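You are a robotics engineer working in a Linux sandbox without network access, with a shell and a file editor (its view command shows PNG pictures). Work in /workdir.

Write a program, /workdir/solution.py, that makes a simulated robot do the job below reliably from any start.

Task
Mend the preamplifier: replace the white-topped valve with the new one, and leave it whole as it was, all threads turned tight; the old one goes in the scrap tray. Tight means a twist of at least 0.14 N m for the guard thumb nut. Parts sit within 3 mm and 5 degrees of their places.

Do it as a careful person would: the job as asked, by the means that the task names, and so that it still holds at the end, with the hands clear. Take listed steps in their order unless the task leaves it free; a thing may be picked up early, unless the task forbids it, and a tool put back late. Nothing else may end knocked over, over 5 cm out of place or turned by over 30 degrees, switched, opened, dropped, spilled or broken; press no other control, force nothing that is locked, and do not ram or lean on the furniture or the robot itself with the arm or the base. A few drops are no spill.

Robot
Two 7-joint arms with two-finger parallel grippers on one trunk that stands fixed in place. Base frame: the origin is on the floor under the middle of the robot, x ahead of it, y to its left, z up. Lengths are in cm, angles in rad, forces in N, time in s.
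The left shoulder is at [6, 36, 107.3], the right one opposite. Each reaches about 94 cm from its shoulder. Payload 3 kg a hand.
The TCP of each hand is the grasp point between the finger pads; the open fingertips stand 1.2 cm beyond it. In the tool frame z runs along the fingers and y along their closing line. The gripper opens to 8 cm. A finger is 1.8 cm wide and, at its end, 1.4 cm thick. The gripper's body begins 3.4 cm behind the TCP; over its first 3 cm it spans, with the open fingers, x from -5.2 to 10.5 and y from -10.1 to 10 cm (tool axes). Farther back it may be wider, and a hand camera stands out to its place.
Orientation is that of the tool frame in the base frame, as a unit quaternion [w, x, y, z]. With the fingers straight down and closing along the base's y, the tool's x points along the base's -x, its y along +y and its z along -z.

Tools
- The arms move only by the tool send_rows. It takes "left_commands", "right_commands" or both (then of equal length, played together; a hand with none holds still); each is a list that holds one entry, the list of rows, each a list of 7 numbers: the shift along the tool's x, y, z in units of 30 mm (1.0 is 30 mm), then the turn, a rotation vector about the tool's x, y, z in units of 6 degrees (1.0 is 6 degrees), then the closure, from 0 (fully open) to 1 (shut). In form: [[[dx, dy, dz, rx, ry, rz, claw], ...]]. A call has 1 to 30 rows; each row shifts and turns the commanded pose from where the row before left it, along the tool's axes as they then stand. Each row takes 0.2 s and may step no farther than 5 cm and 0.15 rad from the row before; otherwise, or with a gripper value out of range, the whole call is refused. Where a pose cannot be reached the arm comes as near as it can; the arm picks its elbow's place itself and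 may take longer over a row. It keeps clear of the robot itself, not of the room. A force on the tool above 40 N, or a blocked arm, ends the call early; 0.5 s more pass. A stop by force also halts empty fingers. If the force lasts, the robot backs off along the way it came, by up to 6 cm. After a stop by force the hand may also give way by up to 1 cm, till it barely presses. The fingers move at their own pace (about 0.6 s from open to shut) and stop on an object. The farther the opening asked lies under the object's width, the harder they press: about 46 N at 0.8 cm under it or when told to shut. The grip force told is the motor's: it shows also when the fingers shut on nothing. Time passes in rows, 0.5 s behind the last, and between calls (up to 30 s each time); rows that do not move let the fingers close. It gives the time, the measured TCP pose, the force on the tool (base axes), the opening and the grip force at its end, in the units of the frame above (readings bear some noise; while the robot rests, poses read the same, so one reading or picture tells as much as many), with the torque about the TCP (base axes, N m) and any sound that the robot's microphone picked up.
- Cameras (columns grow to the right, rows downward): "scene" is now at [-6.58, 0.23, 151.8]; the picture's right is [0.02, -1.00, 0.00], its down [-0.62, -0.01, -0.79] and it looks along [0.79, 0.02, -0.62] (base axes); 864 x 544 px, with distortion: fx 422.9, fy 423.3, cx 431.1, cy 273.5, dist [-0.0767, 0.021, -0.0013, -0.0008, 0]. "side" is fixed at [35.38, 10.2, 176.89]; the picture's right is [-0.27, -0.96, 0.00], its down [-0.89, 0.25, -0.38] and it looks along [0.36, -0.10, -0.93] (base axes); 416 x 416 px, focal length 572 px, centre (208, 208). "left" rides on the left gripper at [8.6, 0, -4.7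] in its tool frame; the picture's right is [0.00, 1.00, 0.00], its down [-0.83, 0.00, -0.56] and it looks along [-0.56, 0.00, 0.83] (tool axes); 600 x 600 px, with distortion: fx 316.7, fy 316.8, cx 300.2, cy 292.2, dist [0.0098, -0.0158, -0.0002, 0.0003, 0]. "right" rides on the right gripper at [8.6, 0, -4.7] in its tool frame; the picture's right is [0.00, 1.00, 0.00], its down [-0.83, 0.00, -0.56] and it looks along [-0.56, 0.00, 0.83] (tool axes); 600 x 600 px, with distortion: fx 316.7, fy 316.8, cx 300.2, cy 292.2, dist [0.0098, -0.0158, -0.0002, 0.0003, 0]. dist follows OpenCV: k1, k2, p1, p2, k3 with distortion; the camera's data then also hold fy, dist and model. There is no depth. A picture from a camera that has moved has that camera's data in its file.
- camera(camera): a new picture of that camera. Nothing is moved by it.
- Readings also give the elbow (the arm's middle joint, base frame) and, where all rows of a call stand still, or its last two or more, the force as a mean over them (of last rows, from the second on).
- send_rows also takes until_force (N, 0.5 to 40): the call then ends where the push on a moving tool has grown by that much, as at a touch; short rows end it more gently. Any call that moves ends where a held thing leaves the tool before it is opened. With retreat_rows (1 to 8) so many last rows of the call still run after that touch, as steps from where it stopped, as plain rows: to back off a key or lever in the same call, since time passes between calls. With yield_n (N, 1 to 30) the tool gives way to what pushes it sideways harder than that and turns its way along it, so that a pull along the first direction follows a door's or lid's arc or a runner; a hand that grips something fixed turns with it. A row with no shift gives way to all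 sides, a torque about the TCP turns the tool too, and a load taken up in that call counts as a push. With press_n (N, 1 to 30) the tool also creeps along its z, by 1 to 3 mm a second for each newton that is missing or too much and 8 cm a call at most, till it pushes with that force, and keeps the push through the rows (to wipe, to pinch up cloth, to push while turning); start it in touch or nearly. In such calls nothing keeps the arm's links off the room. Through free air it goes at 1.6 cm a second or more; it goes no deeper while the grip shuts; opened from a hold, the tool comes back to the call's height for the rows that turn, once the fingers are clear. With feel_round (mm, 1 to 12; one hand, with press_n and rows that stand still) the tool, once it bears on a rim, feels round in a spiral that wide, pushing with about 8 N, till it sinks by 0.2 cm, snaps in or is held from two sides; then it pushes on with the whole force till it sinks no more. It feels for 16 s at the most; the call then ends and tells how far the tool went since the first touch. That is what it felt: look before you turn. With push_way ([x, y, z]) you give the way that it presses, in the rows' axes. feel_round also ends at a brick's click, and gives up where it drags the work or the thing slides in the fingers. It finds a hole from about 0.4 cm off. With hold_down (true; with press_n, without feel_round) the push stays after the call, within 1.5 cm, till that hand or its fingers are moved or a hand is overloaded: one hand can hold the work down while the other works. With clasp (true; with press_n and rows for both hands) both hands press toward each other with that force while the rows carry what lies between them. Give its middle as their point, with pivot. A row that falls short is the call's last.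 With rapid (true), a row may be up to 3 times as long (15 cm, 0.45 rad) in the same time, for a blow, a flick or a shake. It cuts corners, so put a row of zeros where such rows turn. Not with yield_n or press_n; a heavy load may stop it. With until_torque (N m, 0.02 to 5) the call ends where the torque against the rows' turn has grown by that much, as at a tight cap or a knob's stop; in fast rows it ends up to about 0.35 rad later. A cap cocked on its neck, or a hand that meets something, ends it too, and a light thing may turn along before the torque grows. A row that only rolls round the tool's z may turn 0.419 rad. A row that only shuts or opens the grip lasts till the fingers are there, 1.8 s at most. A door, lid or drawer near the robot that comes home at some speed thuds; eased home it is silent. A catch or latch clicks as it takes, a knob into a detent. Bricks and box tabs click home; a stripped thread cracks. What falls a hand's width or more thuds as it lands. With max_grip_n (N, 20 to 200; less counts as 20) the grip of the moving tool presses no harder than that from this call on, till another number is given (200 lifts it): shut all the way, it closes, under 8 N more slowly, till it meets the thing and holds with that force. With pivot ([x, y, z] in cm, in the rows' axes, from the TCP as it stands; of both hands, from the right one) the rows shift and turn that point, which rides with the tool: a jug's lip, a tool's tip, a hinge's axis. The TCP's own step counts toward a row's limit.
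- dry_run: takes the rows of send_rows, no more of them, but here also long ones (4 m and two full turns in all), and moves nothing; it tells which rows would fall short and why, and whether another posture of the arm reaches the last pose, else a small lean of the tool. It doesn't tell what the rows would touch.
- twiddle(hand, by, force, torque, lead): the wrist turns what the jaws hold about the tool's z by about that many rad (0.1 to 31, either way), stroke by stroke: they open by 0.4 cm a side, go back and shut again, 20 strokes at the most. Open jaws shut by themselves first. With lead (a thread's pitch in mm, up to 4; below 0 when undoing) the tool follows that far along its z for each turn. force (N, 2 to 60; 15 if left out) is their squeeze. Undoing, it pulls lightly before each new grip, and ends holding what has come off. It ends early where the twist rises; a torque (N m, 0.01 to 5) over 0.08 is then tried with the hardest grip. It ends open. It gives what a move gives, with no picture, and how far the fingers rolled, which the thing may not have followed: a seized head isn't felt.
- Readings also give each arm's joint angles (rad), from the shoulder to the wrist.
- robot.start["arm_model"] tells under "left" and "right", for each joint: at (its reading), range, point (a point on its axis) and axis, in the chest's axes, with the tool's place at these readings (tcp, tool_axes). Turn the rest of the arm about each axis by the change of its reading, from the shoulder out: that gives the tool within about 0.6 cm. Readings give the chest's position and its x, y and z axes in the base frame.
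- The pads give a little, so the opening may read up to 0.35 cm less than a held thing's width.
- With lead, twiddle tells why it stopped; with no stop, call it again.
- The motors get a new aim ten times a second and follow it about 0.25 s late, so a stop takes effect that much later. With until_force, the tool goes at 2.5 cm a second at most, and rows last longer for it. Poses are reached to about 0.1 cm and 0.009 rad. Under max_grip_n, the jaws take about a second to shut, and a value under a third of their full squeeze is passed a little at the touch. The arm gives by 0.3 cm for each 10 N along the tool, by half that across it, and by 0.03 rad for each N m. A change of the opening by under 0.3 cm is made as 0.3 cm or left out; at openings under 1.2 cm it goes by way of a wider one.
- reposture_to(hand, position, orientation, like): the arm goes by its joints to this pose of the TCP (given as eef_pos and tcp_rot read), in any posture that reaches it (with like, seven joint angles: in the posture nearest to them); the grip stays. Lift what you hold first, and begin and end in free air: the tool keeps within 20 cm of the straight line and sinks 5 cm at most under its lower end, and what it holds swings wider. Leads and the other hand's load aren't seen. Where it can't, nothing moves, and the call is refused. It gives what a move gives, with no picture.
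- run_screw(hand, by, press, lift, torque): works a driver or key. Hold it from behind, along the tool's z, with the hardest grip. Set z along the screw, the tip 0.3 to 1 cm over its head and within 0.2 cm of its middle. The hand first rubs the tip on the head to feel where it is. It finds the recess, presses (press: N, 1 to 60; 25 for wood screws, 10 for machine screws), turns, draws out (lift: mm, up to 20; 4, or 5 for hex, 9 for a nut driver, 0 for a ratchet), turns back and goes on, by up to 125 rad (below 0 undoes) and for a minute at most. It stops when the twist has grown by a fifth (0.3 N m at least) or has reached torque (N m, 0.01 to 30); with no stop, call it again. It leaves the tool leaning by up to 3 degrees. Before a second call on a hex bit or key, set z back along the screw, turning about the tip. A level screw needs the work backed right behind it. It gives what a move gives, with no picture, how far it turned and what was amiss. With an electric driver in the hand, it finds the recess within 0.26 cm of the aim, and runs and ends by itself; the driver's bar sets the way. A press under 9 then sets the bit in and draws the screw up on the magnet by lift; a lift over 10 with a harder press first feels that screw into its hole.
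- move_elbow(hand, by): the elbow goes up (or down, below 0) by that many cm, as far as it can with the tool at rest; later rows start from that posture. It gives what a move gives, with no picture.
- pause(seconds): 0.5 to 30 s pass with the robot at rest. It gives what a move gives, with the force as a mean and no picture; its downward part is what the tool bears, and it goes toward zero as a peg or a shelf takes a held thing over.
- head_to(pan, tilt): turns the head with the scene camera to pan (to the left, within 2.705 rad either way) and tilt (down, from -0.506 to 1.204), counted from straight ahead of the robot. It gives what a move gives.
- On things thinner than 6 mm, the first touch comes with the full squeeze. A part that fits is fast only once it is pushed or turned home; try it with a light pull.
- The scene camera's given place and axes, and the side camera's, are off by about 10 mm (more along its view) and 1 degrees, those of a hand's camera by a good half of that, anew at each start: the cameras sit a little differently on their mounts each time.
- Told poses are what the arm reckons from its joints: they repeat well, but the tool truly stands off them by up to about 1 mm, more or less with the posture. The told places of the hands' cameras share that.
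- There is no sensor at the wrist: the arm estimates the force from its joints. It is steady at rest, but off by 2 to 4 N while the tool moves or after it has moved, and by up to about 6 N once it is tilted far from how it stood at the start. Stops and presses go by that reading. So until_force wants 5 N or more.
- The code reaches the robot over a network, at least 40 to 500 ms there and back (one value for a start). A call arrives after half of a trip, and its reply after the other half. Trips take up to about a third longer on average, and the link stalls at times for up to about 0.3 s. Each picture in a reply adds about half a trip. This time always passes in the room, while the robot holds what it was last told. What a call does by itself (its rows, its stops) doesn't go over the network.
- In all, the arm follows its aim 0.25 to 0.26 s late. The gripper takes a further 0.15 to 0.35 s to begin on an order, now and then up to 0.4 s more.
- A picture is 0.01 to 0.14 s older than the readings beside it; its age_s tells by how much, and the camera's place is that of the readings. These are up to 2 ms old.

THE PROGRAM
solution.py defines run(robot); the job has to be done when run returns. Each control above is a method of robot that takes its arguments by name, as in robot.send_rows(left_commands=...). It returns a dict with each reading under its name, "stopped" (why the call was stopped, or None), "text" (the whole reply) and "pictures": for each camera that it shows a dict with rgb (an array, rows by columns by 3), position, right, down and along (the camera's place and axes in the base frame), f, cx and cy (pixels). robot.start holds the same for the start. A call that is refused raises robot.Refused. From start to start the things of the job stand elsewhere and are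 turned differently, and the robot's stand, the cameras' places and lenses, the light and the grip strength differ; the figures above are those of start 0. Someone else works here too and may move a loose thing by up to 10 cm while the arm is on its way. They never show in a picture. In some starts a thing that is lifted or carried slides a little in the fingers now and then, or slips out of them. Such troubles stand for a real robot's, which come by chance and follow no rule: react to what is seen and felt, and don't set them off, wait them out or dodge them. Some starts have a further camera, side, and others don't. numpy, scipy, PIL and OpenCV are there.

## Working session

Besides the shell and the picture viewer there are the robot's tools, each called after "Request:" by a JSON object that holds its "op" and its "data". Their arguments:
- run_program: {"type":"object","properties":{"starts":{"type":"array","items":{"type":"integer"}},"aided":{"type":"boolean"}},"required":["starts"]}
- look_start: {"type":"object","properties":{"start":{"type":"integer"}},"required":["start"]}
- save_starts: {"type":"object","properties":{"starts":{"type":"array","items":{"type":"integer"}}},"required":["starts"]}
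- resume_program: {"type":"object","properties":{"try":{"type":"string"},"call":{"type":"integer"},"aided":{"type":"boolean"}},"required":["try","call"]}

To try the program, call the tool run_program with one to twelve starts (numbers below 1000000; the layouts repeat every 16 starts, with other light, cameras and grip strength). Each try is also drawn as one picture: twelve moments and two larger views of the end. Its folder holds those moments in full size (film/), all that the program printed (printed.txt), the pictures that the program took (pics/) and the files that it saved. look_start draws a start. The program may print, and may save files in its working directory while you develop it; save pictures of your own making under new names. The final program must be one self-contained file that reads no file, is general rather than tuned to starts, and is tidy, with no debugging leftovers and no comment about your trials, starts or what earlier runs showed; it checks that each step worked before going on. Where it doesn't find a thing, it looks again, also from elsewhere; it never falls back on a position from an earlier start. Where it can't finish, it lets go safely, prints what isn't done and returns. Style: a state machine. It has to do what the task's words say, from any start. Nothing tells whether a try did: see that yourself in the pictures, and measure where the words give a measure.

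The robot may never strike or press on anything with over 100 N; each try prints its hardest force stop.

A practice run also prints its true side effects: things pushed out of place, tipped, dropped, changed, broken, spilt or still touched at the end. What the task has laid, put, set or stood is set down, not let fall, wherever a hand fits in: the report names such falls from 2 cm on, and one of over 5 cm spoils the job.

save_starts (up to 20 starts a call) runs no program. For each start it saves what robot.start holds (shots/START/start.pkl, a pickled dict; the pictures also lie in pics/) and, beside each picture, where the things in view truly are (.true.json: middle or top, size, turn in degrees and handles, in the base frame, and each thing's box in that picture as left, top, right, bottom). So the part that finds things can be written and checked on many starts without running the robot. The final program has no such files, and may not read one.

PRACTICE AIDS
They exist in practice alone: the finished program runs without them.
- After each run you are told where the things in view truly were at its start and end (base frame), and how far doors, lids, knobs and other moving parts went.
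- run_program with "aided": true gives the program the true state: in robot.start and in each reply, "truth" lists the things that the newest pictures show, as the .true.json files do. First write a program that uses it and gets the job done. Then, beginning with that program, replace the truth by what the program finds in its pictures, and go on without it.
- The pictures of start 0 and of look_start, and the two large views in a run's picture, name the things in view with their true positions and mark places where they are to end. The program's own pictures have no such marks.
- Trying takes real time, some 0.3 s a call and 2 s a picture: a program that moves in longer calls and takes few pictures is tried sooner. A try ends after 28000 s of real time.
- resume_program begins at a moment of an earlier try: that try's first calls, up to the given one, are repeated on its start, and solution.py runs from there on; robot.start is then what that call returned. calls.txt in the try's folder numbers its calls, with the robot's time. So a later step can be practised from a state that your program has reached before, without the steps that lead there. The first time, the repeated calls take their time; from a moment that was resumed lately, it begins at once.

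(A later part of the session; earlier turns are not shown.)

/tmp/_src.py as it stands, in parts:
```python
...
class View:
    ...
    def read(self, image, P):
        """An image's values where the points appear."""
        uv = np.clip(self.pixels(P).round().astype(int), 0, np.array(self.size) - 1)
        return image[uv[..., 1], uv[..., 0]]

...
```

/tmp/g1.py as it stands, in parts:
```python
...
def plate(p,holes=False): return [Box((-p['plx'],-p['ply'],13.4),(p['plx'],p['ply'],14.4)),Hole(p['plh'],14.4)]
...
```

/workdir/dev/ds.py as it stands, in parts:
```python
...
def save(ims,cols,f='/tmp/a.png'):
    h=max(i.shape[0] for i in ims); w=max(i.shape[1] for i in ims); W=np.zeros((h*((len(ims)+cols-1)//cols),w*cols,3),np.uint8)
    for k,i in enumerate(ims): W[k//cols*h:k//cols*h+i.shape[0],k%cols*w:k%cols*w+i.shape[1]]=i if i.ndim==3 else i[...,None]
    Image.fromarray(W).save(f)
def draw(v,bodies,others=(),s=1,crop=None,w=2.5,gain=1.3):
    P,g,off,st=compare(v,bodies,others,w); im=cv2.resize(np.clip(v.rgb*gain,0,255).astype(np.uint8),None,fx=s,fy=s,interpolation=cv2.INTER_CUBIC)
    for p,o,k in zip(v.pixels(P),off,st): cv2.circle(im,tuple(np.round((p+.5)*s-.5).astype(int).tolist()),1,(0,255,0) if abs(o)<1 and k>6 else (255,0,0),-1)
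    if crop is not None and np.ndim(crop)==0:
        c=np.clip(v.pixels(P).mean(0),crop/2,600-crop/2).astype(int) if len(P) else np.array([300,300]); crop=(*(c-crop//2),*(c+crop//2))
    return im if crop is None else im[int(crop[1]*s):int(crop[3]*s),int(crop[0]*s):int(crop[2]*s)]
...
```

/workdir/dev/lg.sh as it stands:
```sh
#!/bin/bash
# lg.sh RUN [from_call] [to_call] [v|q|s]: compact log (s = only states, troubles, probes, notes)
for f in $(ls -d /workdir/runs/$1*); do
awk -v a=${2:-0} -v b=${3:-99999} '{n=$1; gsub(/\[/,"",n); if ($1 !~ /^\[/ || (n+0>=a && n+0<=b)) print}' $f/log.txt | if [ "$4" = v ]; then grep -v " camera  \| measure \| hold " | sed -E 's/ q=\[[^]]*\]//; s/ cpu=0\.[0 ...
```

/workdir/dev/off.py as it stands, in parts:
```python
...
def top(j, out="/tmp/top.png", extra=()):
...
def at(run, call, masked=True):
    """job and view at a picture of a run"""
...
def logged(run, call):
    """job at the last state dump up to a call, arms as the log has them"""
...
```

```bash
cd /workdir && for r in runs/030_* runs/038_*; do awk -v r=$(basename $r) '/STATE FIT_PLATE/{f=1} /STATE TIGHTEN/{f=0} f && /send_rows 1 / && /p=\[ *[0-9.]+ +-?[0-9.]+ +81\./ {print r, $0}' $r/log.txt | sed -E 's/ q=\[[^]]*\]//; s/ +/ /g' | cut -c1-190; grep calibrated $r/log.txt | tail -1 | sed -E 's/.*amp (\[[^]]*\]).*/    amp \1/'; done; grep -h "passed its limit" runs/028_*/log.txt runs/030_*/log.txt runs/038_*/log.txt | sed -E 's/ q=\[[^]]*\]//; s/ +/ /g' | cut -c1-170
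```

```text
030_start44 [226 880s] l send_rows 1 p=[76.41 55.27 81.37] yaw=-45.2 lean=0.1 F=[-1. -0.5 1.2] Mz=0.04 gap=4.32 cpu=0.0
    amp [76.19 10.03 79.95]
030_start45 [223 884s] l send_rows 1 p=[71.22 51.98 81.28] yaw=0.0 lean=0.2 F=[ 0.3 -0.2 0.8] Mz=-0.10 gap=4.32 cpu=0.1
    amp [71.   14.99 79.92]
    amp [71.1   5.06 79.89]
    amp [76.06  5.01 79.88]
030_start48 [218 843s] l send_rows 1 p=[76.21 49.06 81.2 ] yaw=0.2 lean=0.4 F=[-0.3 -1.6 0.8] Mz=0.13 gap=4.32 cpu=0.1
    amp [76.07  4.92 79.89]
030_start49 [206 760s] l send_rows 1 p=[64.33 60.95 81.23] yaw=-89.7 lean=0.3 F=[-0.3 -0.3 -0.8] Mz=-0.19 gap=4.32 cpu=0.1
    amp [66.02 20.05 79.86]
    amp [76.14  4.97 79.9 ]
030_start51 [209 838s] l send_rows 1 p=[76.49 44.02 81.29] yaw=0.5 lean=0.4 F=[ 0.3 -0.3 2.5] Mz=-0.05 gap=4.32 cpu=0.1
    amp [76.15 14.99 79.93]
030_start52 [228 823s] l send_rows 1 p=[76.34 39.31 81.3 ] yaw=0.7 lean=0.0 F=[-2.5 1.9 1.3] Mz=0.03 gap=4.33 cpu=0.1
    amp [76.06  5.04 80.01]
    amp [71.15  9.95 80.02]
    amp [71.17 10.01 79.96]
030_start55 [206 814s] l send_rows 1 p=[68.32 39.83 81.33] yaw=0.3 lean=0.2 F=[-0.2 0.5 -0.1] Mz=0.02 gap=4.32 cpu=0.1
    amp [66.11  9.92 79.91]
038_start56 [246 856s] l send_rows 1 p=[76.38 46.95 81.33] yaw=0.5 lean=0.0 F=[-0.2 -0.5 1.3] Mz=0.01 gap=4.32 cpu=0.1
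    amp [76.15 15.01 79.98]
038_start57 [234 946s] l send_rows 1 p=[71.4 31.06 81.43] yaw=30.1 lean=0.3 F=[-1.1 -0.5 -0.2] Mz=0.15 gap=4.32 cpu=0.1
    amp [71.07  0.12 80.03]
038_start58 [225 796s] l send_rows 1 p=[71.1 43.09 81.19] yaw=-0.8 lean=0.3 F=[ 0.5 0.4 -0.7] Mz=0.09 gap=4.34 cpu=0.1 stopped in row 1: the force on the tool passed its limit at 40 N (the r
    amp [70.99  9.99 79.78]
038_start59 [215 838s] l send_rows 1 p=[63.46 58.95 81.3 ] yaw=-0.7 lean=0.3 F=[-1.2 0.1 1.9] Mz=0.23 gap=4.31 cpu=0.1
    amp [61.05 14.96 79.91]
038_start60 [215 783s] l send_rows 1 p=[76.42 54.04 81.28] yaw=-30.5 lean=0.2 F=[-0.4 0. 0.5] Mz=-0.09 gap=4.32 cpu=0.1
    amp [76.09  9.98 79.91]
038_start61 [212 785s] l send_rows 1 p=[71.3 47.07 81.24] yaw=-0.5 lean=0.2 F=[0.2 0.1 0.4] Mz=0.07 gap=5.34 cpu=0.1 stopped in row 1: the force on the tool passed its limit at 40 N (the rea
038_start61 [213 786s] l send_rows 1 p=[71.28 47.07 81.24] yaw=-0.3 lean=0.1 F=[-0.6 0.1 0.1] Mz=0.01 gap=6.12 cpu=0.0
038_start61 [227 808s] l send_rows 1 p=[71.46 47.07 81.24] yaw=-0.8 lean=0.5 F=[0.5 1.3 0.1] Mz=0.04 gap=4.32 cpu=0.1
    amp [71.08 15.04 79.89]
038_start62 [206 796s] l send_rows 1 p=[71.29 49.04 81.2 ] yaw=-30.3 lean=0.1 F=[-0.2 1.3 1.1] Mz=0.13 gap=4.31 cpu=0.1
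    amp [71.12  4.91 79.92]
    amp [76.06  4.94 79.95]
038_start64 [213 802s] l send_rows 1 p=[76.24 49.91 81.23] yaw=-30.1 lean=0.2 F=[-0.1 1.8 3.5] Mz=-0.05 gap=4.31 cpu=0.1
    amp [76.02  5.03 79.87]
038_start65 [231 820s] l send_rows 1 p=[64.51 62.04 81.25] yaw=-90.3 lean=0.2 F=[-0.1 1.9 0.3] Mz=0.02 gap=4.32 cpu=0.1
    amp [66.16 20.13 79.92]
    amp [76.12  4.95 79.93]
038_start70 [272 949s] l send_rows 1 p=[71.4 54.08 81.25] yaw=-29.4 lean=0.3 F=[ 1. -0.4 -0.2] Mz=0.01 gap=4.32 cpu=0.1
    amp [71.1  10.07 79.91]
[42 86s] l send_rows 15 {'press_n': 7, 'push_way': [0.3100013693522964, -0.0012394137572928343, 0.9507353022020584]} p=[68.48 22.17 84.21] yaw=-89.0 lean=18.2 F=[ 1.6 -2.
[225 796s] l send_rows 1 p=[71.1 43.09 81.19] yaw=-0.8 lean=0.3 F=[ 0.5 0.4 -0.7] Mz=0.09 gap=4.34 cpu=0.1 stopped in row 1: the force on the tool passed its limit at 40 
[212 785s] l send_rows 1 p=[71.3 47.07 81.24] yaw=-0.5 lean=0.2 F=[0.2 0.1 0.4] Mz=0.07 gap=5.34 cpu=0.1 stopped in row 1: the force on the tool passed its limit at 40 N 
```

```bash
cd /workdir && W=200 dev/lg.sh 038_start61 205 216 q | sed -E 's/ q=\[[^]]*\]//; s/ +/ /g'; W=200 dev/lg.sh 038_start61 245 263 v; W=200 dev/lg.sh 038_start58 219 225 q | sed -E 's/ q=\[[^]]*\]//; s/ +/ /g'
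```

```text
[205 774s] l send_rows 1 p=[71.08 14.95 90.41] yaw=-43.7 lean=1.5 F=[-0.6 0.6 0.8] Mz=0.00 gap=5.64 cpu=0.0
[206 775s] l send_rows 6 p=[70.9 14.67 94.06] yaw=-44.2 lean=2.9 F=[ 0.8 -0.5 -2. ] Mz=-0.06 gap=5.64 cpu=0.0
[206 775s] STATE FIT_PLATE
[206 775s] choose guard plate ('left', array([0. , 0. , 1.35]), array([ 0., 0., -1.]))
[207 776s] l send_rows 1 p=[70.9 14.66 94.06] yaw=-44.2 lean=2.9 F=[ 0.8 -0.4 -2. ] Mz=-0.04 gap=6.12 cpu=0.0
[208 781s] l send_rows 18 p=[71.32 47.04 85.21] yaw=-0.6 lean=0.1 F=[0.1 1.1 0.1] Mz=-0.02 gap=6.12 cpu=0.2
[209 781s] l camera p=[71.32 47.04 85.21] yaw=-0.6 lean=0.1 F=[0.1 1.1 0.1] Mz=-0.02 gap=6.12 cpu=0.0
[209 781s] measure guard plate sup=0.68 d=[-0.02 0.01 0. ] at [71.35 47.05 79.89] 89.53 ERR [-0.05 0.05 -0.12] yaw 89.5/0.0 tilt 0.0/0
[209 781s] measure left nut sup=0.89 d=[-0.08 0.02 0. ] at [69.27 39. 79.89] -120.00 ERR [-0.03 0. -0.06] yaw -120.0/162.0 tilt 0.0/0
[210 783s] l send_rows 9 {'until_force': 6.0} p=[71.29 47.03 81.24] yaw=-0.6 lean=0.0 F=[-0.5 1. 3.2] Mz=-0.08 gap=6.12 cpu=0.1
[211 783s] l camera p=[71.29 47.03 81.24] yaw=-0.6 lean=0.0 F=[-0.5 1. 3.2] Mz=-0.08 gap=6.12 cpu=0.0
[211 783s] measure guard plate sup=0.59 d=[-0. 0.01 0. ] at [71.34 47.06 79.89] 89.52 ERR [-0.06 0.06 -0.12] yaw 89.5/0.0 tilt 0.0/0
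[212 785s] l send_rows 1 p=[71.3 47.07 81.24] yaw=-0.5 lean=0.2 F=[0.2 0.1 0.4] Mz=0.07 gap=5.34 cpu=0.1 stopped in row 1: the force on the tool pas
[213 786s] l send_rows 1 p=[71.28 47.07 81.24] yaw=-0.3 lean=0.1 F=[-0.6 0.1 0.1] Mz=0.01 gap=6.12 cpu=0.0
[213 786s] TROUBLE FIT_PLATE: the fingers shut to 5.3 cm, which is not the guard plate
[214 787s] l send_rows 5 p=[71.3 47.02 85.19] yaw=-0.3 lean=0.1 F=[ 0.4 -0.5 0.3] Mz=0.08 gap=6.12 cpu=0.0
[215 789s] l send_rows 8 p=[58.06 37.02 99.75] yaw=-0.5 lean=10.1 F=[ 0. -1.3 0.4] Mz=-0.05 gap=6.12 cpu=0.1
[216 789s] l camera p=[58.06 37.02 99.75] yaw=-0.5 lean=10.1 F=[ 0. -1.3 0.4] Mz=-0.05 gap=6.12 cpu=0.0
[246 848s] l rows 2 p=[71.47 -0.87 85.49] yaw=59.9 lean=0.2 F=[ 0.4 -0.4 -1.6] Mz=0.01 gap=3.81
[247 850s] l rows 10 {'until_force': 6.0} p=[71.48 -0.88 81.51] yaw=59.9 lean=0.5 F=[ 1.4 -0.1 0.1] Mz=-0.09 gap=3.81
[249 852s] l rows 1 p=[71.47 -0.87 81.52] yaw=59.9 lean=0.5 F=[ 1.3 -0.1 0.2] Mz=-0.08 gap=1.94
[250 854s] l rows 10 p=[71.45 -0.85 84.01] yaw=59.9 lean=0.5 F=[-0.5 -1.1 -1.4] Mz=-0.01 gap=1.94
[251 855s] l rows 3 p=[71.43 -0.87 85.43] yaw=59.9 lean=0.5 F=[ 0.7 1.2 -1.1] Mz=0.00 gap=1.94
[253 857s] NOTE heard: thud stopped in row 6: the held thing left the tool
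[253 857s] l rows 12 p=[ 67.45 5.4 100.35] yaw=47.5 lean=0.3 F=[-0.2 1.4 0. ] Mz=-0.06 gap=0.0 heard: thud stopped in row 6: the held thing left the tool
[253 857s] TROUBLE TIGHTEN_NUTS: the left arm was stopped: stopped in row 6 (left hand): the held thing left the tool; the commanded pose is now the measured one
[254 858s] l rows 1 p=[ 67.43 5.38 100.33] yaw=47.5 lean=0.2 F=[ 2.9 1. -0.5] Mz=-0.05 gap=3.91
[255 861s] l rows 8 p=[64.34 5.37 93.46] yaw=-0.1 lean=0.0 F=[ 0.1 -0.5 0.1] Mz=0.03 gap=3.91
[257 864s] l rows 12 p=[62.7 11.85 95.61] yaw=-70.7 lean=11.8 F=[-1.1 -2.3 -0.6] Mz=-0.08 gap=3.91
[258 864s] look_below right nut -> None [([69.3, 39.0, 80.7], 162.0, 0), ([66.2, 5.5, 81.0], -129.0, 90)]
[258 864s] seek right nut True LYING_NUT [66.71 5.07 80.94] ERR [-0.04 0.07 -0.06] yaw 137.8/-129.0 tilt 90.0/90
[259 868s] l rows 12 p=[62.98 5.69 93.71] yaw=0.3 lean=0.2 F=[0. 0.2 1.3] Mz=-0.01 gap=3.91 cpu=1.2
[261 872s] l rows 15 p=[64.33 10.61 96.98] yaw=-70.2 lean=0.1 F=[ 0.9 1.2 -1.4] Mz=-0.07 gap=3.91
[262 872s] look_below right nut -> None [([69.3, 39.0, 80.7], 162.0, 0), ([66.2, 5.5, 81.0], -129.0, 90)]
[262 872s] seek right nut True LYING_NUT [66.77 5.12 80.94] ERR [-0.02 0.09 -0.06] yaw 141.4/-129.0 tilt 90.0/90
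[262 872s] STATE TIGHTEN_NUTS
[262 872s] choose right nut None
[262 872s] choose right nut None
[262 872s] TROUBLE TIGHTEN_NUTS: the right nut can't be reached
[263 876s] l rows 13 p=[57.84 37.18 99.71] yaw=-0.0 lean=10.2 F=[ 0.4 -0.3 -1.4] Mz=-0.03 gap=3.91
[219 786s] l send_rows 6 p=[71. 10.02 93.38] yaw=-60.3 lean=0.1 F=[ 0. 2. -0.6] Mz=0.06 gap=5.6 cpu=0.0
[219 786s] STATE FIT_PLATE
[219 786s] choose guard plate ('left', array([0. , 0. , 1.35]), array([ 0., 0., -1.]))
[220 787s] l send_rows 1 p=[71. 10.01 93.37] yaw=-60.3 lean=0.1 F=[ 0. 2.1 -0.6] Mz=0.06 gap=6.19 cpu=0.0
[221 792s] l send_rows 19 p=[71.06 43.08 85.25] yaw=-0.3 lean=0.3 F=[-0.7 0.9 -1. ] Mz=0.08 gap=6.19 cpu=0.2
[222 792s] l camera p=[71.06 43.08 85.25] yaw=-0.3 lean=0.3 F=[-0.7 0.9 -1. ] Mz=0.08 gap=6.19 cpu=0.0
[222 792s] measure guard plate sup=0.74 d=[-0.01 -0.03 -0. ] at [71.11 43.04 79.78] 89.45 ERR [-0.09 -0.06 -0.23] yaw 89.4/-1.0 tilt 0.0/0
[222 792s] measure left nut sup=0.91 d=[ 0. -0.02 0. ] at [69.18 34.95 79.78] -120.00 ERR [-0.12 -0.05 -0.17] yaw -120.0/147.0 tilt 0.0/0
[223 795s] l send_rows 10 {'until_force': 6.0} p=[71.07 43.09 81.19] yaw=-0.3 lean=0.4 F=[ 0.3 -0.4 0.6] Mz=0.15 gap=6.19 cpu=0.1
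[224 795s] l camera p=[71.07 43.09 81.19] yaw=-0.3 lean=0.4 F=[ 0.3 -0.4 0.6] Mz=0.15 gap=6.19 cpu=0.0
[224 795s] measure guard plate sup=0.66 d=[ 0.01 -0.03 0. ] at [71.13 43.01 79.78] 89.47 ERR [-0.07 -0.09 -0.23] yaw 89.5/-1.0 tilt 0.0/0
[225 796s] l send_rows 1 p=[71.1 43.09 81.19] yaw=-0.8 lean=0.3 F=[ 0.5 0.4 -0.7] Mz=0.09 gap=4.34 cpu=0.1 stopped in row 1: the force on the tool 
```

```bash
cd /workdir && W=200 dev/lg.sh 038_start63 250 262 v; for r in runs/038_*; do echo "$(basename $r) amp $(grep calibrated $r/log.txt | tail -1 | sed -E 's/.*amp (\[[^]]*\]).*/\1/') holder $(grep 'seek holder' $r/log.txt | head -1 | sed -E 's/.*HOLDER (\[[^]]*\]).*/\1/') $(grep -E 'let go (left nut|right nut|guard plate|shield)' $r/log.txt | head -4 | sed -E 's/.*let go ([a-z ]*) \[[^]]*\] /\1/' | tr '\n' ' ')" | sed -E 's/ +/ /g; s/ (79|80)\.[0-9]* ?\]/]/g'; done; cat > /tmp/t.py <<'E'
exec(open('/workdir/dev/off.py').read())
j=logged('038_start63',258); top(j)
im=cv2.imread('/tmp/top.png')[250:750,100:1300]
j,arm,v=at('038_start63',258)
save([im[...,::-1],draw(v,[j.plate.body])[:500]],2)
E
OMP_NUM_THREADS=1 python3 /tmp/t.py
```

```text
[250 902s] NOTE heard: snap
[250 902s] l rows 8 {'press_n': 27, 'push_way': [0.005920233692383618, -0.005734414680101581, 0.9999660330837764]} p=[76.05 4.89 90.56] yaw=-60.3 lean=0.7 F=[-10. 5.6 26.2] Mz=-0.08 gap=3.8 heard: sna
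[250 902s] let go shield [76.08 4.92 84.36] [75.96 4.94 84.4 ]
[251 904s] l rows 1 p=[76.02 4.89 90.55] yaw=-60.2 lean=0.8 F=[ 0.4 -0.9 1.2] Mz=-0.13 gap=5.7
[252 906s] l rows 6 p=[76.07 4.88 93.41] yaw=-60.3 lean=0.1 F=[-0.4 0.5 -0.3] Mz=0.04 gap=5.7
[252 906s] STATE FIT_PLATE
[252 906s] choose guard plate ('left', array([0. , 0. , 1.35]), array([ 0., 0., -1.]))
[253 907s] l rows 1 p=[76.07 4.87 93.39] yaw=-60.3 lean=0.1 F=[-0.4 0.4 -0.4] Mz=0.04 gap=6.2
[254 912s] l rows 25 p=[76.09 50. 85.22] yaw=0.2 lean=0.4 F=[0.5 0.9 0.1] Mz=0.03 gap=6.2
[255 912s] NOT CONFIRMED guard plate
[255 912s] seek guard plate True PLATE [81.98 51.83 79.95] ERR [-2.92 -0.97 -0.06] yaw 90.0/-1.0 tilt 0.0/0
[255 912s] TROUBLE FIT_PLATE: not where it was: the guard plate
[255 912s] STATE FIT_PLATE
[255 912s] choose guard plate None
[255 912s] choose guard plate None
[255 912s] choose guard plate None
[255 912s] choose guard plate ('left', array([0. , 2.5 , 1.35]), array([ 0., 0., -1.]))
[256 914s] l rows 1 p=[76.08 50. 85.23] yaw=0.2 lean=0.4 F=[0.6 1.1 0.1] Mz=0.03 gap=6.2
[257 918s] l rows 13 p=[79.48 51.85 84.26] yaw=0.2 lean=0.3 F=[-1.5 0.5 0.2] Mz=0.11 gap=6.2
[258 918s] NOT CONFIRMED guard plate
[258 918s] seek guard plate True PLATE [85.4 52.91 79.95] ERR [ 0. -0.09 -0.06] yaw 89.5/0.0 tilt 0.0/0
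[258 918s] TROUBLE FIT_PLATE: not where it was: the guard plate
[258 918s] STATE FIT_PLATE
[258 918s] choose guard plate None
[258 918s] choose guard plate None
[258 918s] choose guard plate None
[258 918s] choose guard plate None
[258 918s] TROUBLE FIT_PLATE: the guard plate can't be reached
[259 922s] l rows 17 p=[62.86 27.45 99.95] yaw=0.1 lean=10.1 F=[0.2 0.1 0.2] Mz=0.09 gap=6.2
[261 925s] l rows 9 p=[ 48.02 36.03 118.24] yaw=-0.2 lean=0.4 F=[-1.5 -0.3 0.7] Mz=0.00 gap=6.2
[262 928s] r rows 10 p=[ 63.14 -18.01 99.86] yaw=-0.3 lean=9.8 F=[ 0. -0.8 0.6] Mz=0.00 gap=4.85
038_start56 amp [76.15 15.01] holder [79.07 29.34] left nut[74.31 38.98] right nut[74.33 -0.99] guard plate[76.45 47.04] shield[74.39 57.13] 
038_start57 amp [71.07 0.12] holder [73.52 13.66] left nut[71.4 23.02] right nut[ 77.34 -38.93] guard plate[71.36 31.01] shield[77.33 21.04] 
038_start58 amp [70.99 9.99] holder [72.59 25.09] left nut[69.23 34.98] right nut[69.33 -5.07] guard plate[71.35 43.09] shield[77.27 32.96] 
038_start59 amp [61.05 14.96] holder [65.74 31.62] left nut[59.39 40.93] right nut[59.39 -3.04] guard plate[63.42 59.03] shield[65.42 -5.04] 
038_start60 amp [76.09 9.98] holder [77.38 23.71] left nut[74.3 36.05] right nut[76.27 41.98] guard plate[76.35 54.04] shield[72.38 48.03] 
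038_start61 amp [71.08 15.04] holder [75.54 31.59] left nut[69.32 38.97] right nut[71.38 -0.98] guard plate[71.4 47.02] shield[69.37 56.98] 
038_start62 amp [71.12 4.91] holder [71.56 19.01] left nut[71.39 33.02] right nut[69.29 38.97] guard plate[71.43 49.04] shield[75.38 26.95] 
038_start63 amp [76.06 4.94] holder [75.93 23.18] left nut[74.4 34.01] right nut[ 76.42 -33.94] guard plate[76.36 50.] shield[74.36 40.04] 
038_start64 amp [76.02 5.03] holder [78.39 18.82] left nut[74.31 30.02] right nut[74.34 36.01] guard plate[76.33 49.97] shield[80.23 27.98] 
038_start65 amp [66.16 20.13] holder [69.33 33.99] left nut[64.31 43.99] right nut[64.38 2.05] guard plate[64.51 62.06] shield[70.4 6.03] 
038_start66 amp [76.12 4.95] holder [74.67 23.57] 
038_start70 amp [71.1 10.07] holder [73.1 26.35] left nut[69.35 35.98] right nut[69.42 -8.06] guard plate[71.38 54.05] shield[71.4 41.94] 
```

View /tmp/a.png

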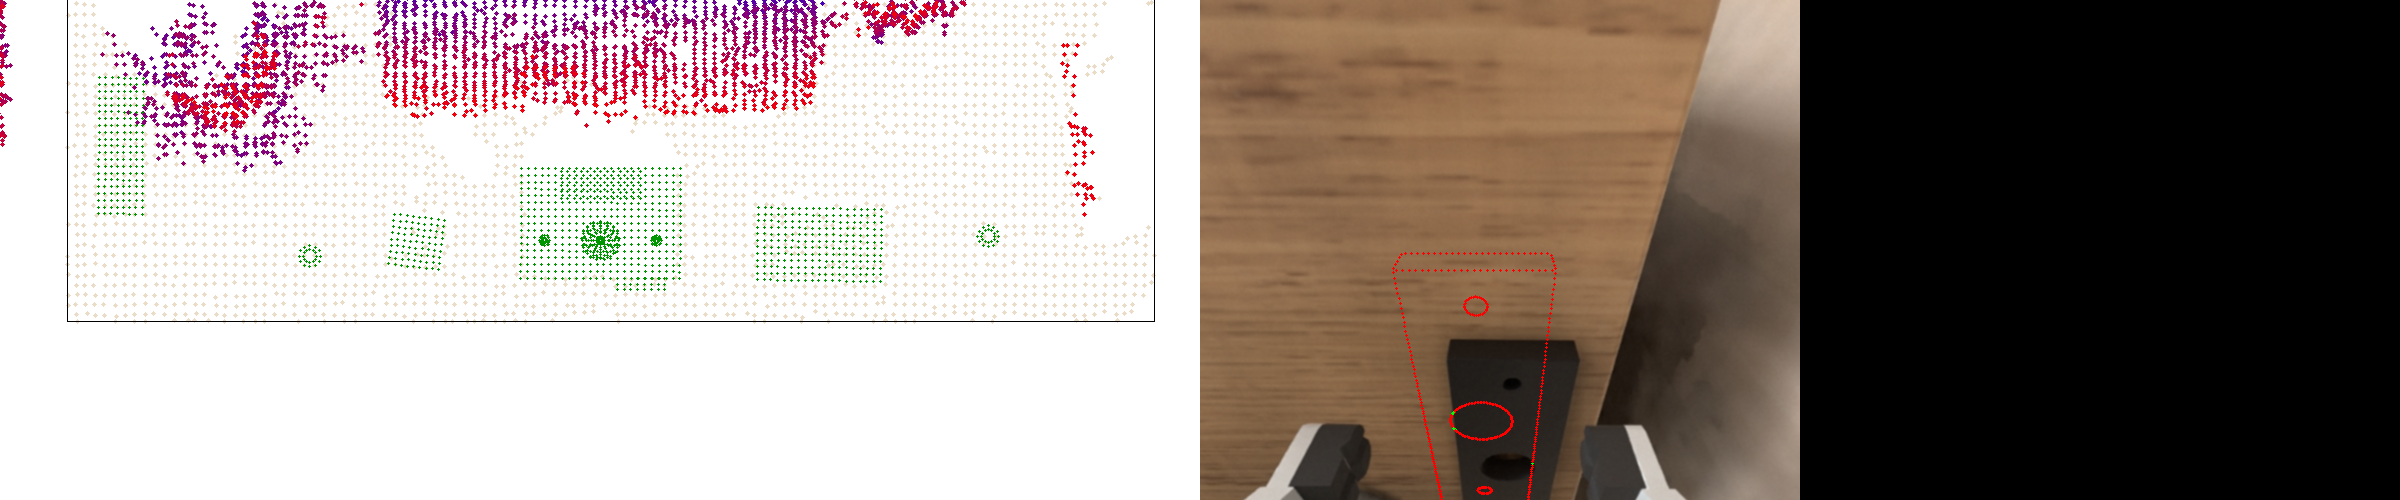

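```bash
cd /workdir && cat dev/plan.py dev/x_topple.py dev/sub.py
```

```text
"""kinematic rehearsal of the whole job: plan.py LAYOUTS [seed] [v]"""
exec(open("/workdir/dev/off.py").read())
import time, io, contextlib, traceback
J = [None]; NOTE = []; V = "v" in sys.argv; T_ = [0.0]; RNG = [np.random.default_rng(0)]
def play(self, poses, **o):
    j = J[0]; poses = list(poses)
    keep, self.elbow_room = self.elbow_room, self.elbow_room + 3
    q, room, fore, halts = self.trace(poses, self.reading("joint angles"))
    self.elbow_room = keep
    if halts: NOTE.append('ELBOWOUT')
    if room.min() < 0.02: NOTE.append(f"JOINT {self.name} {room.min():.2f} {q} at {poses[-1][:3, 3]}")
    load = j.room.load(self)
    c = j.room.clearance(self, np.array(poses), self.gap)[0].min()
    if c < 0.25: NOTE.append(f"CLOSE {self.name} {c:.2f} at {poses[-1][:3, 3]}")
    put(self, poses[-1], q); T_[0] += 0.2 * len(poses) + 0.7
    self.readings["text"] = "snap"
    if V: print("   ", self.name, len(poses), poses[-1][:3, 3], f"yaw {heading(-poses[-1][:3, 0]):.0f} lean {between(poses[-1][:3, 2], -EZ):.0f} room {room.min():.2f} clear {c:.1f}")
Arm.play = play
def call(self, tool, **k):
    if tool == "reposture_to": put(self, self.home, self.home_joints); NOTE.append("repost")
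    if tool == "move_elbow": put(self, self.pose, self.chain.elbow_up(self.reading("joint angles")[None])[0]); NOTE.append("elb")
    return {"text": "come off torque asked", "stopped": "x" if tool == "twiddle" else None}
Arm.call = call
def jaws(self, gap):
    self.claw = float(np.clip(1 - gap / 8, 0, 1)); self.readings[f"{self.name}_finger_gap"] = gap or W[0]
Arm.jaws = jaws; W = [2.0]
_c = Worker.close_on
def close_on(self, arm, part, grip): W[0] = grip.width; _c(self, arm, part, grip)
Worker.close_on = close_on
def feel(self, goal, cm=0.2):
    load = J[0].room.load(self)
    if cm <= 0.2 and load: goal = raised(goal, 0.55)
    self.play(path(self.pose, goal, cm=cm)[0]); return False
Arm.feel = feel
class Blind:
    tints = {"wood": None}
    def shows(s, P, b=()): return np.zeros(len(P), bool)
Worker.look = lambda s, arm: Blind()
Worker.review = lambda s, arm, wanted=None, view=None: Blind()
Worker.seek = lambda s, *a: True
Job.tray_is_filled = lambda s: True
Job.proves_tight = lambda s, arm: True
Worker.check_hold = lambda s, arm, view=None: None
Worker.take_stock = lambda s, *a: None
Worker.measure = lambda s, views, part, *a, **k: (part.pose, 0.7)
def find_stripe(s, arm):
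    for yaw in (0, 75, -75, -135, 130):
        if s.gaze(arm, carry(s.new.pose, (0, 0, 3)), yaw, 17) is None: NOTE.append(f"nogaze{yaw}")
    if not getattr(s, "rolled", 0): s.new.pose = s.new.pose @ turn(EZ, RNG[0].uniform(0, 360)); s.rolled = 1
    return True
Job.find_stripe = find_stripe
_v = Worker.vantage
def vantage(s, arm, part):
    r = _v(s, arm, part); T = arm.pose
    if apart(r, T)[0] > 0.1: NOTE.append(f"V{part.name[0]}{(r[:3, 3] - T[:3, 3]).round().astype(int).tolist()}".replace(" ", ""))
    return r
Worker.vantage = vantage
_w = Room.wriggle
Room.wriggle = lambda s, arm: (NOTE.append("WRIGGLE"), _w(s, arm))[1]
if hasattr(Job, "inspect"): Job.inspect = lambda s: State.DONE
_lg = Worker.let_go
def let_go(s, part, parent, T, lift):
    NOTE.append(f"{part.parent.name[0]}:{part.name.split()[0]}" + (f"@{(part.middle - s.amp.pose[:3, 3])[:2].round().astype(int).tolist()}".replace(" ", "") if parent is None else ""))
    _lg(s, part, parent, T, lift)
Worker.let_go = let_go
_dr = Worker.drag
def drag(s, part, *x): a = part.middle; _dr(s, part, *x); part.lost = False; NOTE.append(f'DRAG{(part.middle - a)[:2]}')
Worker.drag = drag
def jostle(j, part, rng):
    for _ in range(200):
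        a, r = rng.uniform(0, 6.28), rng.uniform(3, 10); T = shift(r * np.cos(a), r * np.sin(a)) @ part.pose; P = carry(T, part.kind.skin)
        if j.room.inset(P).min() > 1 and KDTree(j.room.obstacles(j.arms[0], [part, *j.arms])).query(P)[0].min() > 1.5 and min(np.linalg.norm((T[:3, 3] - a.shoulder)[:2]) for a in j.arms) < 80:
            part.pose = T; return
if __name__ == "__main__":
  seed = int(sys.argv[2]) if len(sys.argv) > 2 and sys.argv[2].isdigit() else 0
  for n in eval(sys.argv[1]):
    J[0] = j = load(f"/workdir/dev/st/{n}.pkl", n); NOTE.clear(); T_[0] = 0; t = time.process_time(); RNG[0] = rng = np.random.default_rng(seed * 100 + n)
    if seed:
        for p in (j.new, j.holder, j.tray): jostle(j, p, rng)
    out = io.StringIO()
    with contextlib.redirect_stdout(sys.stdout if V else out):
        try: j.run(State.STAND_VALVE)
        except Exception: traceback.print_exc(file=sys.stdout)
    lines = Counter(l for l in out.getvalue().split("\n") if l and "mended" not in l)
    print(n, f"cpu {time.process_time() - t:.0f} t {T_[0]:.0f}", " ".join(NOTE)[:420], "".join(f"\n      {c}x {l[:150]}" for l, c in lines.items()), flush=True)
# dev set-up: lay the shield on its side and turn a nut upside down
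def tip(part, grips):
    log("SETUP", part.name, j.take(part, grips, lifts=(3, 0)).name); j.park(part); j.recover(State.FIT_SHIELD, Replan())
tip(j.shield, [upending(7, 3.85, s, 0, *l) for s in range(0, 360, 15) for l in ((-44, 46), (70, -20))] )
tip(j.nuts[1], [upending(0.95, 2.05, s, 0, *l) for s in range(0, 360, 15) for l in ((-20, 52), (52, -20))])
keep = UPENDING[LYING_NUT]; UPENDING[LYING_NUT] = [upending(0.8, 2.05, 0, 90, -20, 50), upending(0.8, 2.05, 180, -90, 50, -20)]
for _ in range(3):
    if j.nuts[1].kind is LYING_NUT: j.rearrange(j.nuts[1], NUT_GRIPS); j.recover(State.FIT_SHIELD, Replan())
UPENDING[LYING_NUT] = keep; log("SETUP DONE")
def sub(p, a, b, n=1):
    p = "/workdir/src/" + [f for f in __import__("os").listdir("/workdir/src") if f.startswith(str(p))][0] if "/" not in str(p) else p
    s = open(p).read(); assert s.count(a) >= 1, (p, a); open(p, "w").write(s.replace(a, b) if n == 0 else s.replace(a, b, n))
def span(p, a, b, new):
    p = "/workdir/src/" + [f for f in __import__("os").listdir("/workdir/src") if f.startswith(str(p))][0] if "/" not in str(p) else p
    s = open(p).read(); i = s.index(a); k = s.index(b, i) if b else len(s); open(p, "w").write(s[:i] + new + s[k:])
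```

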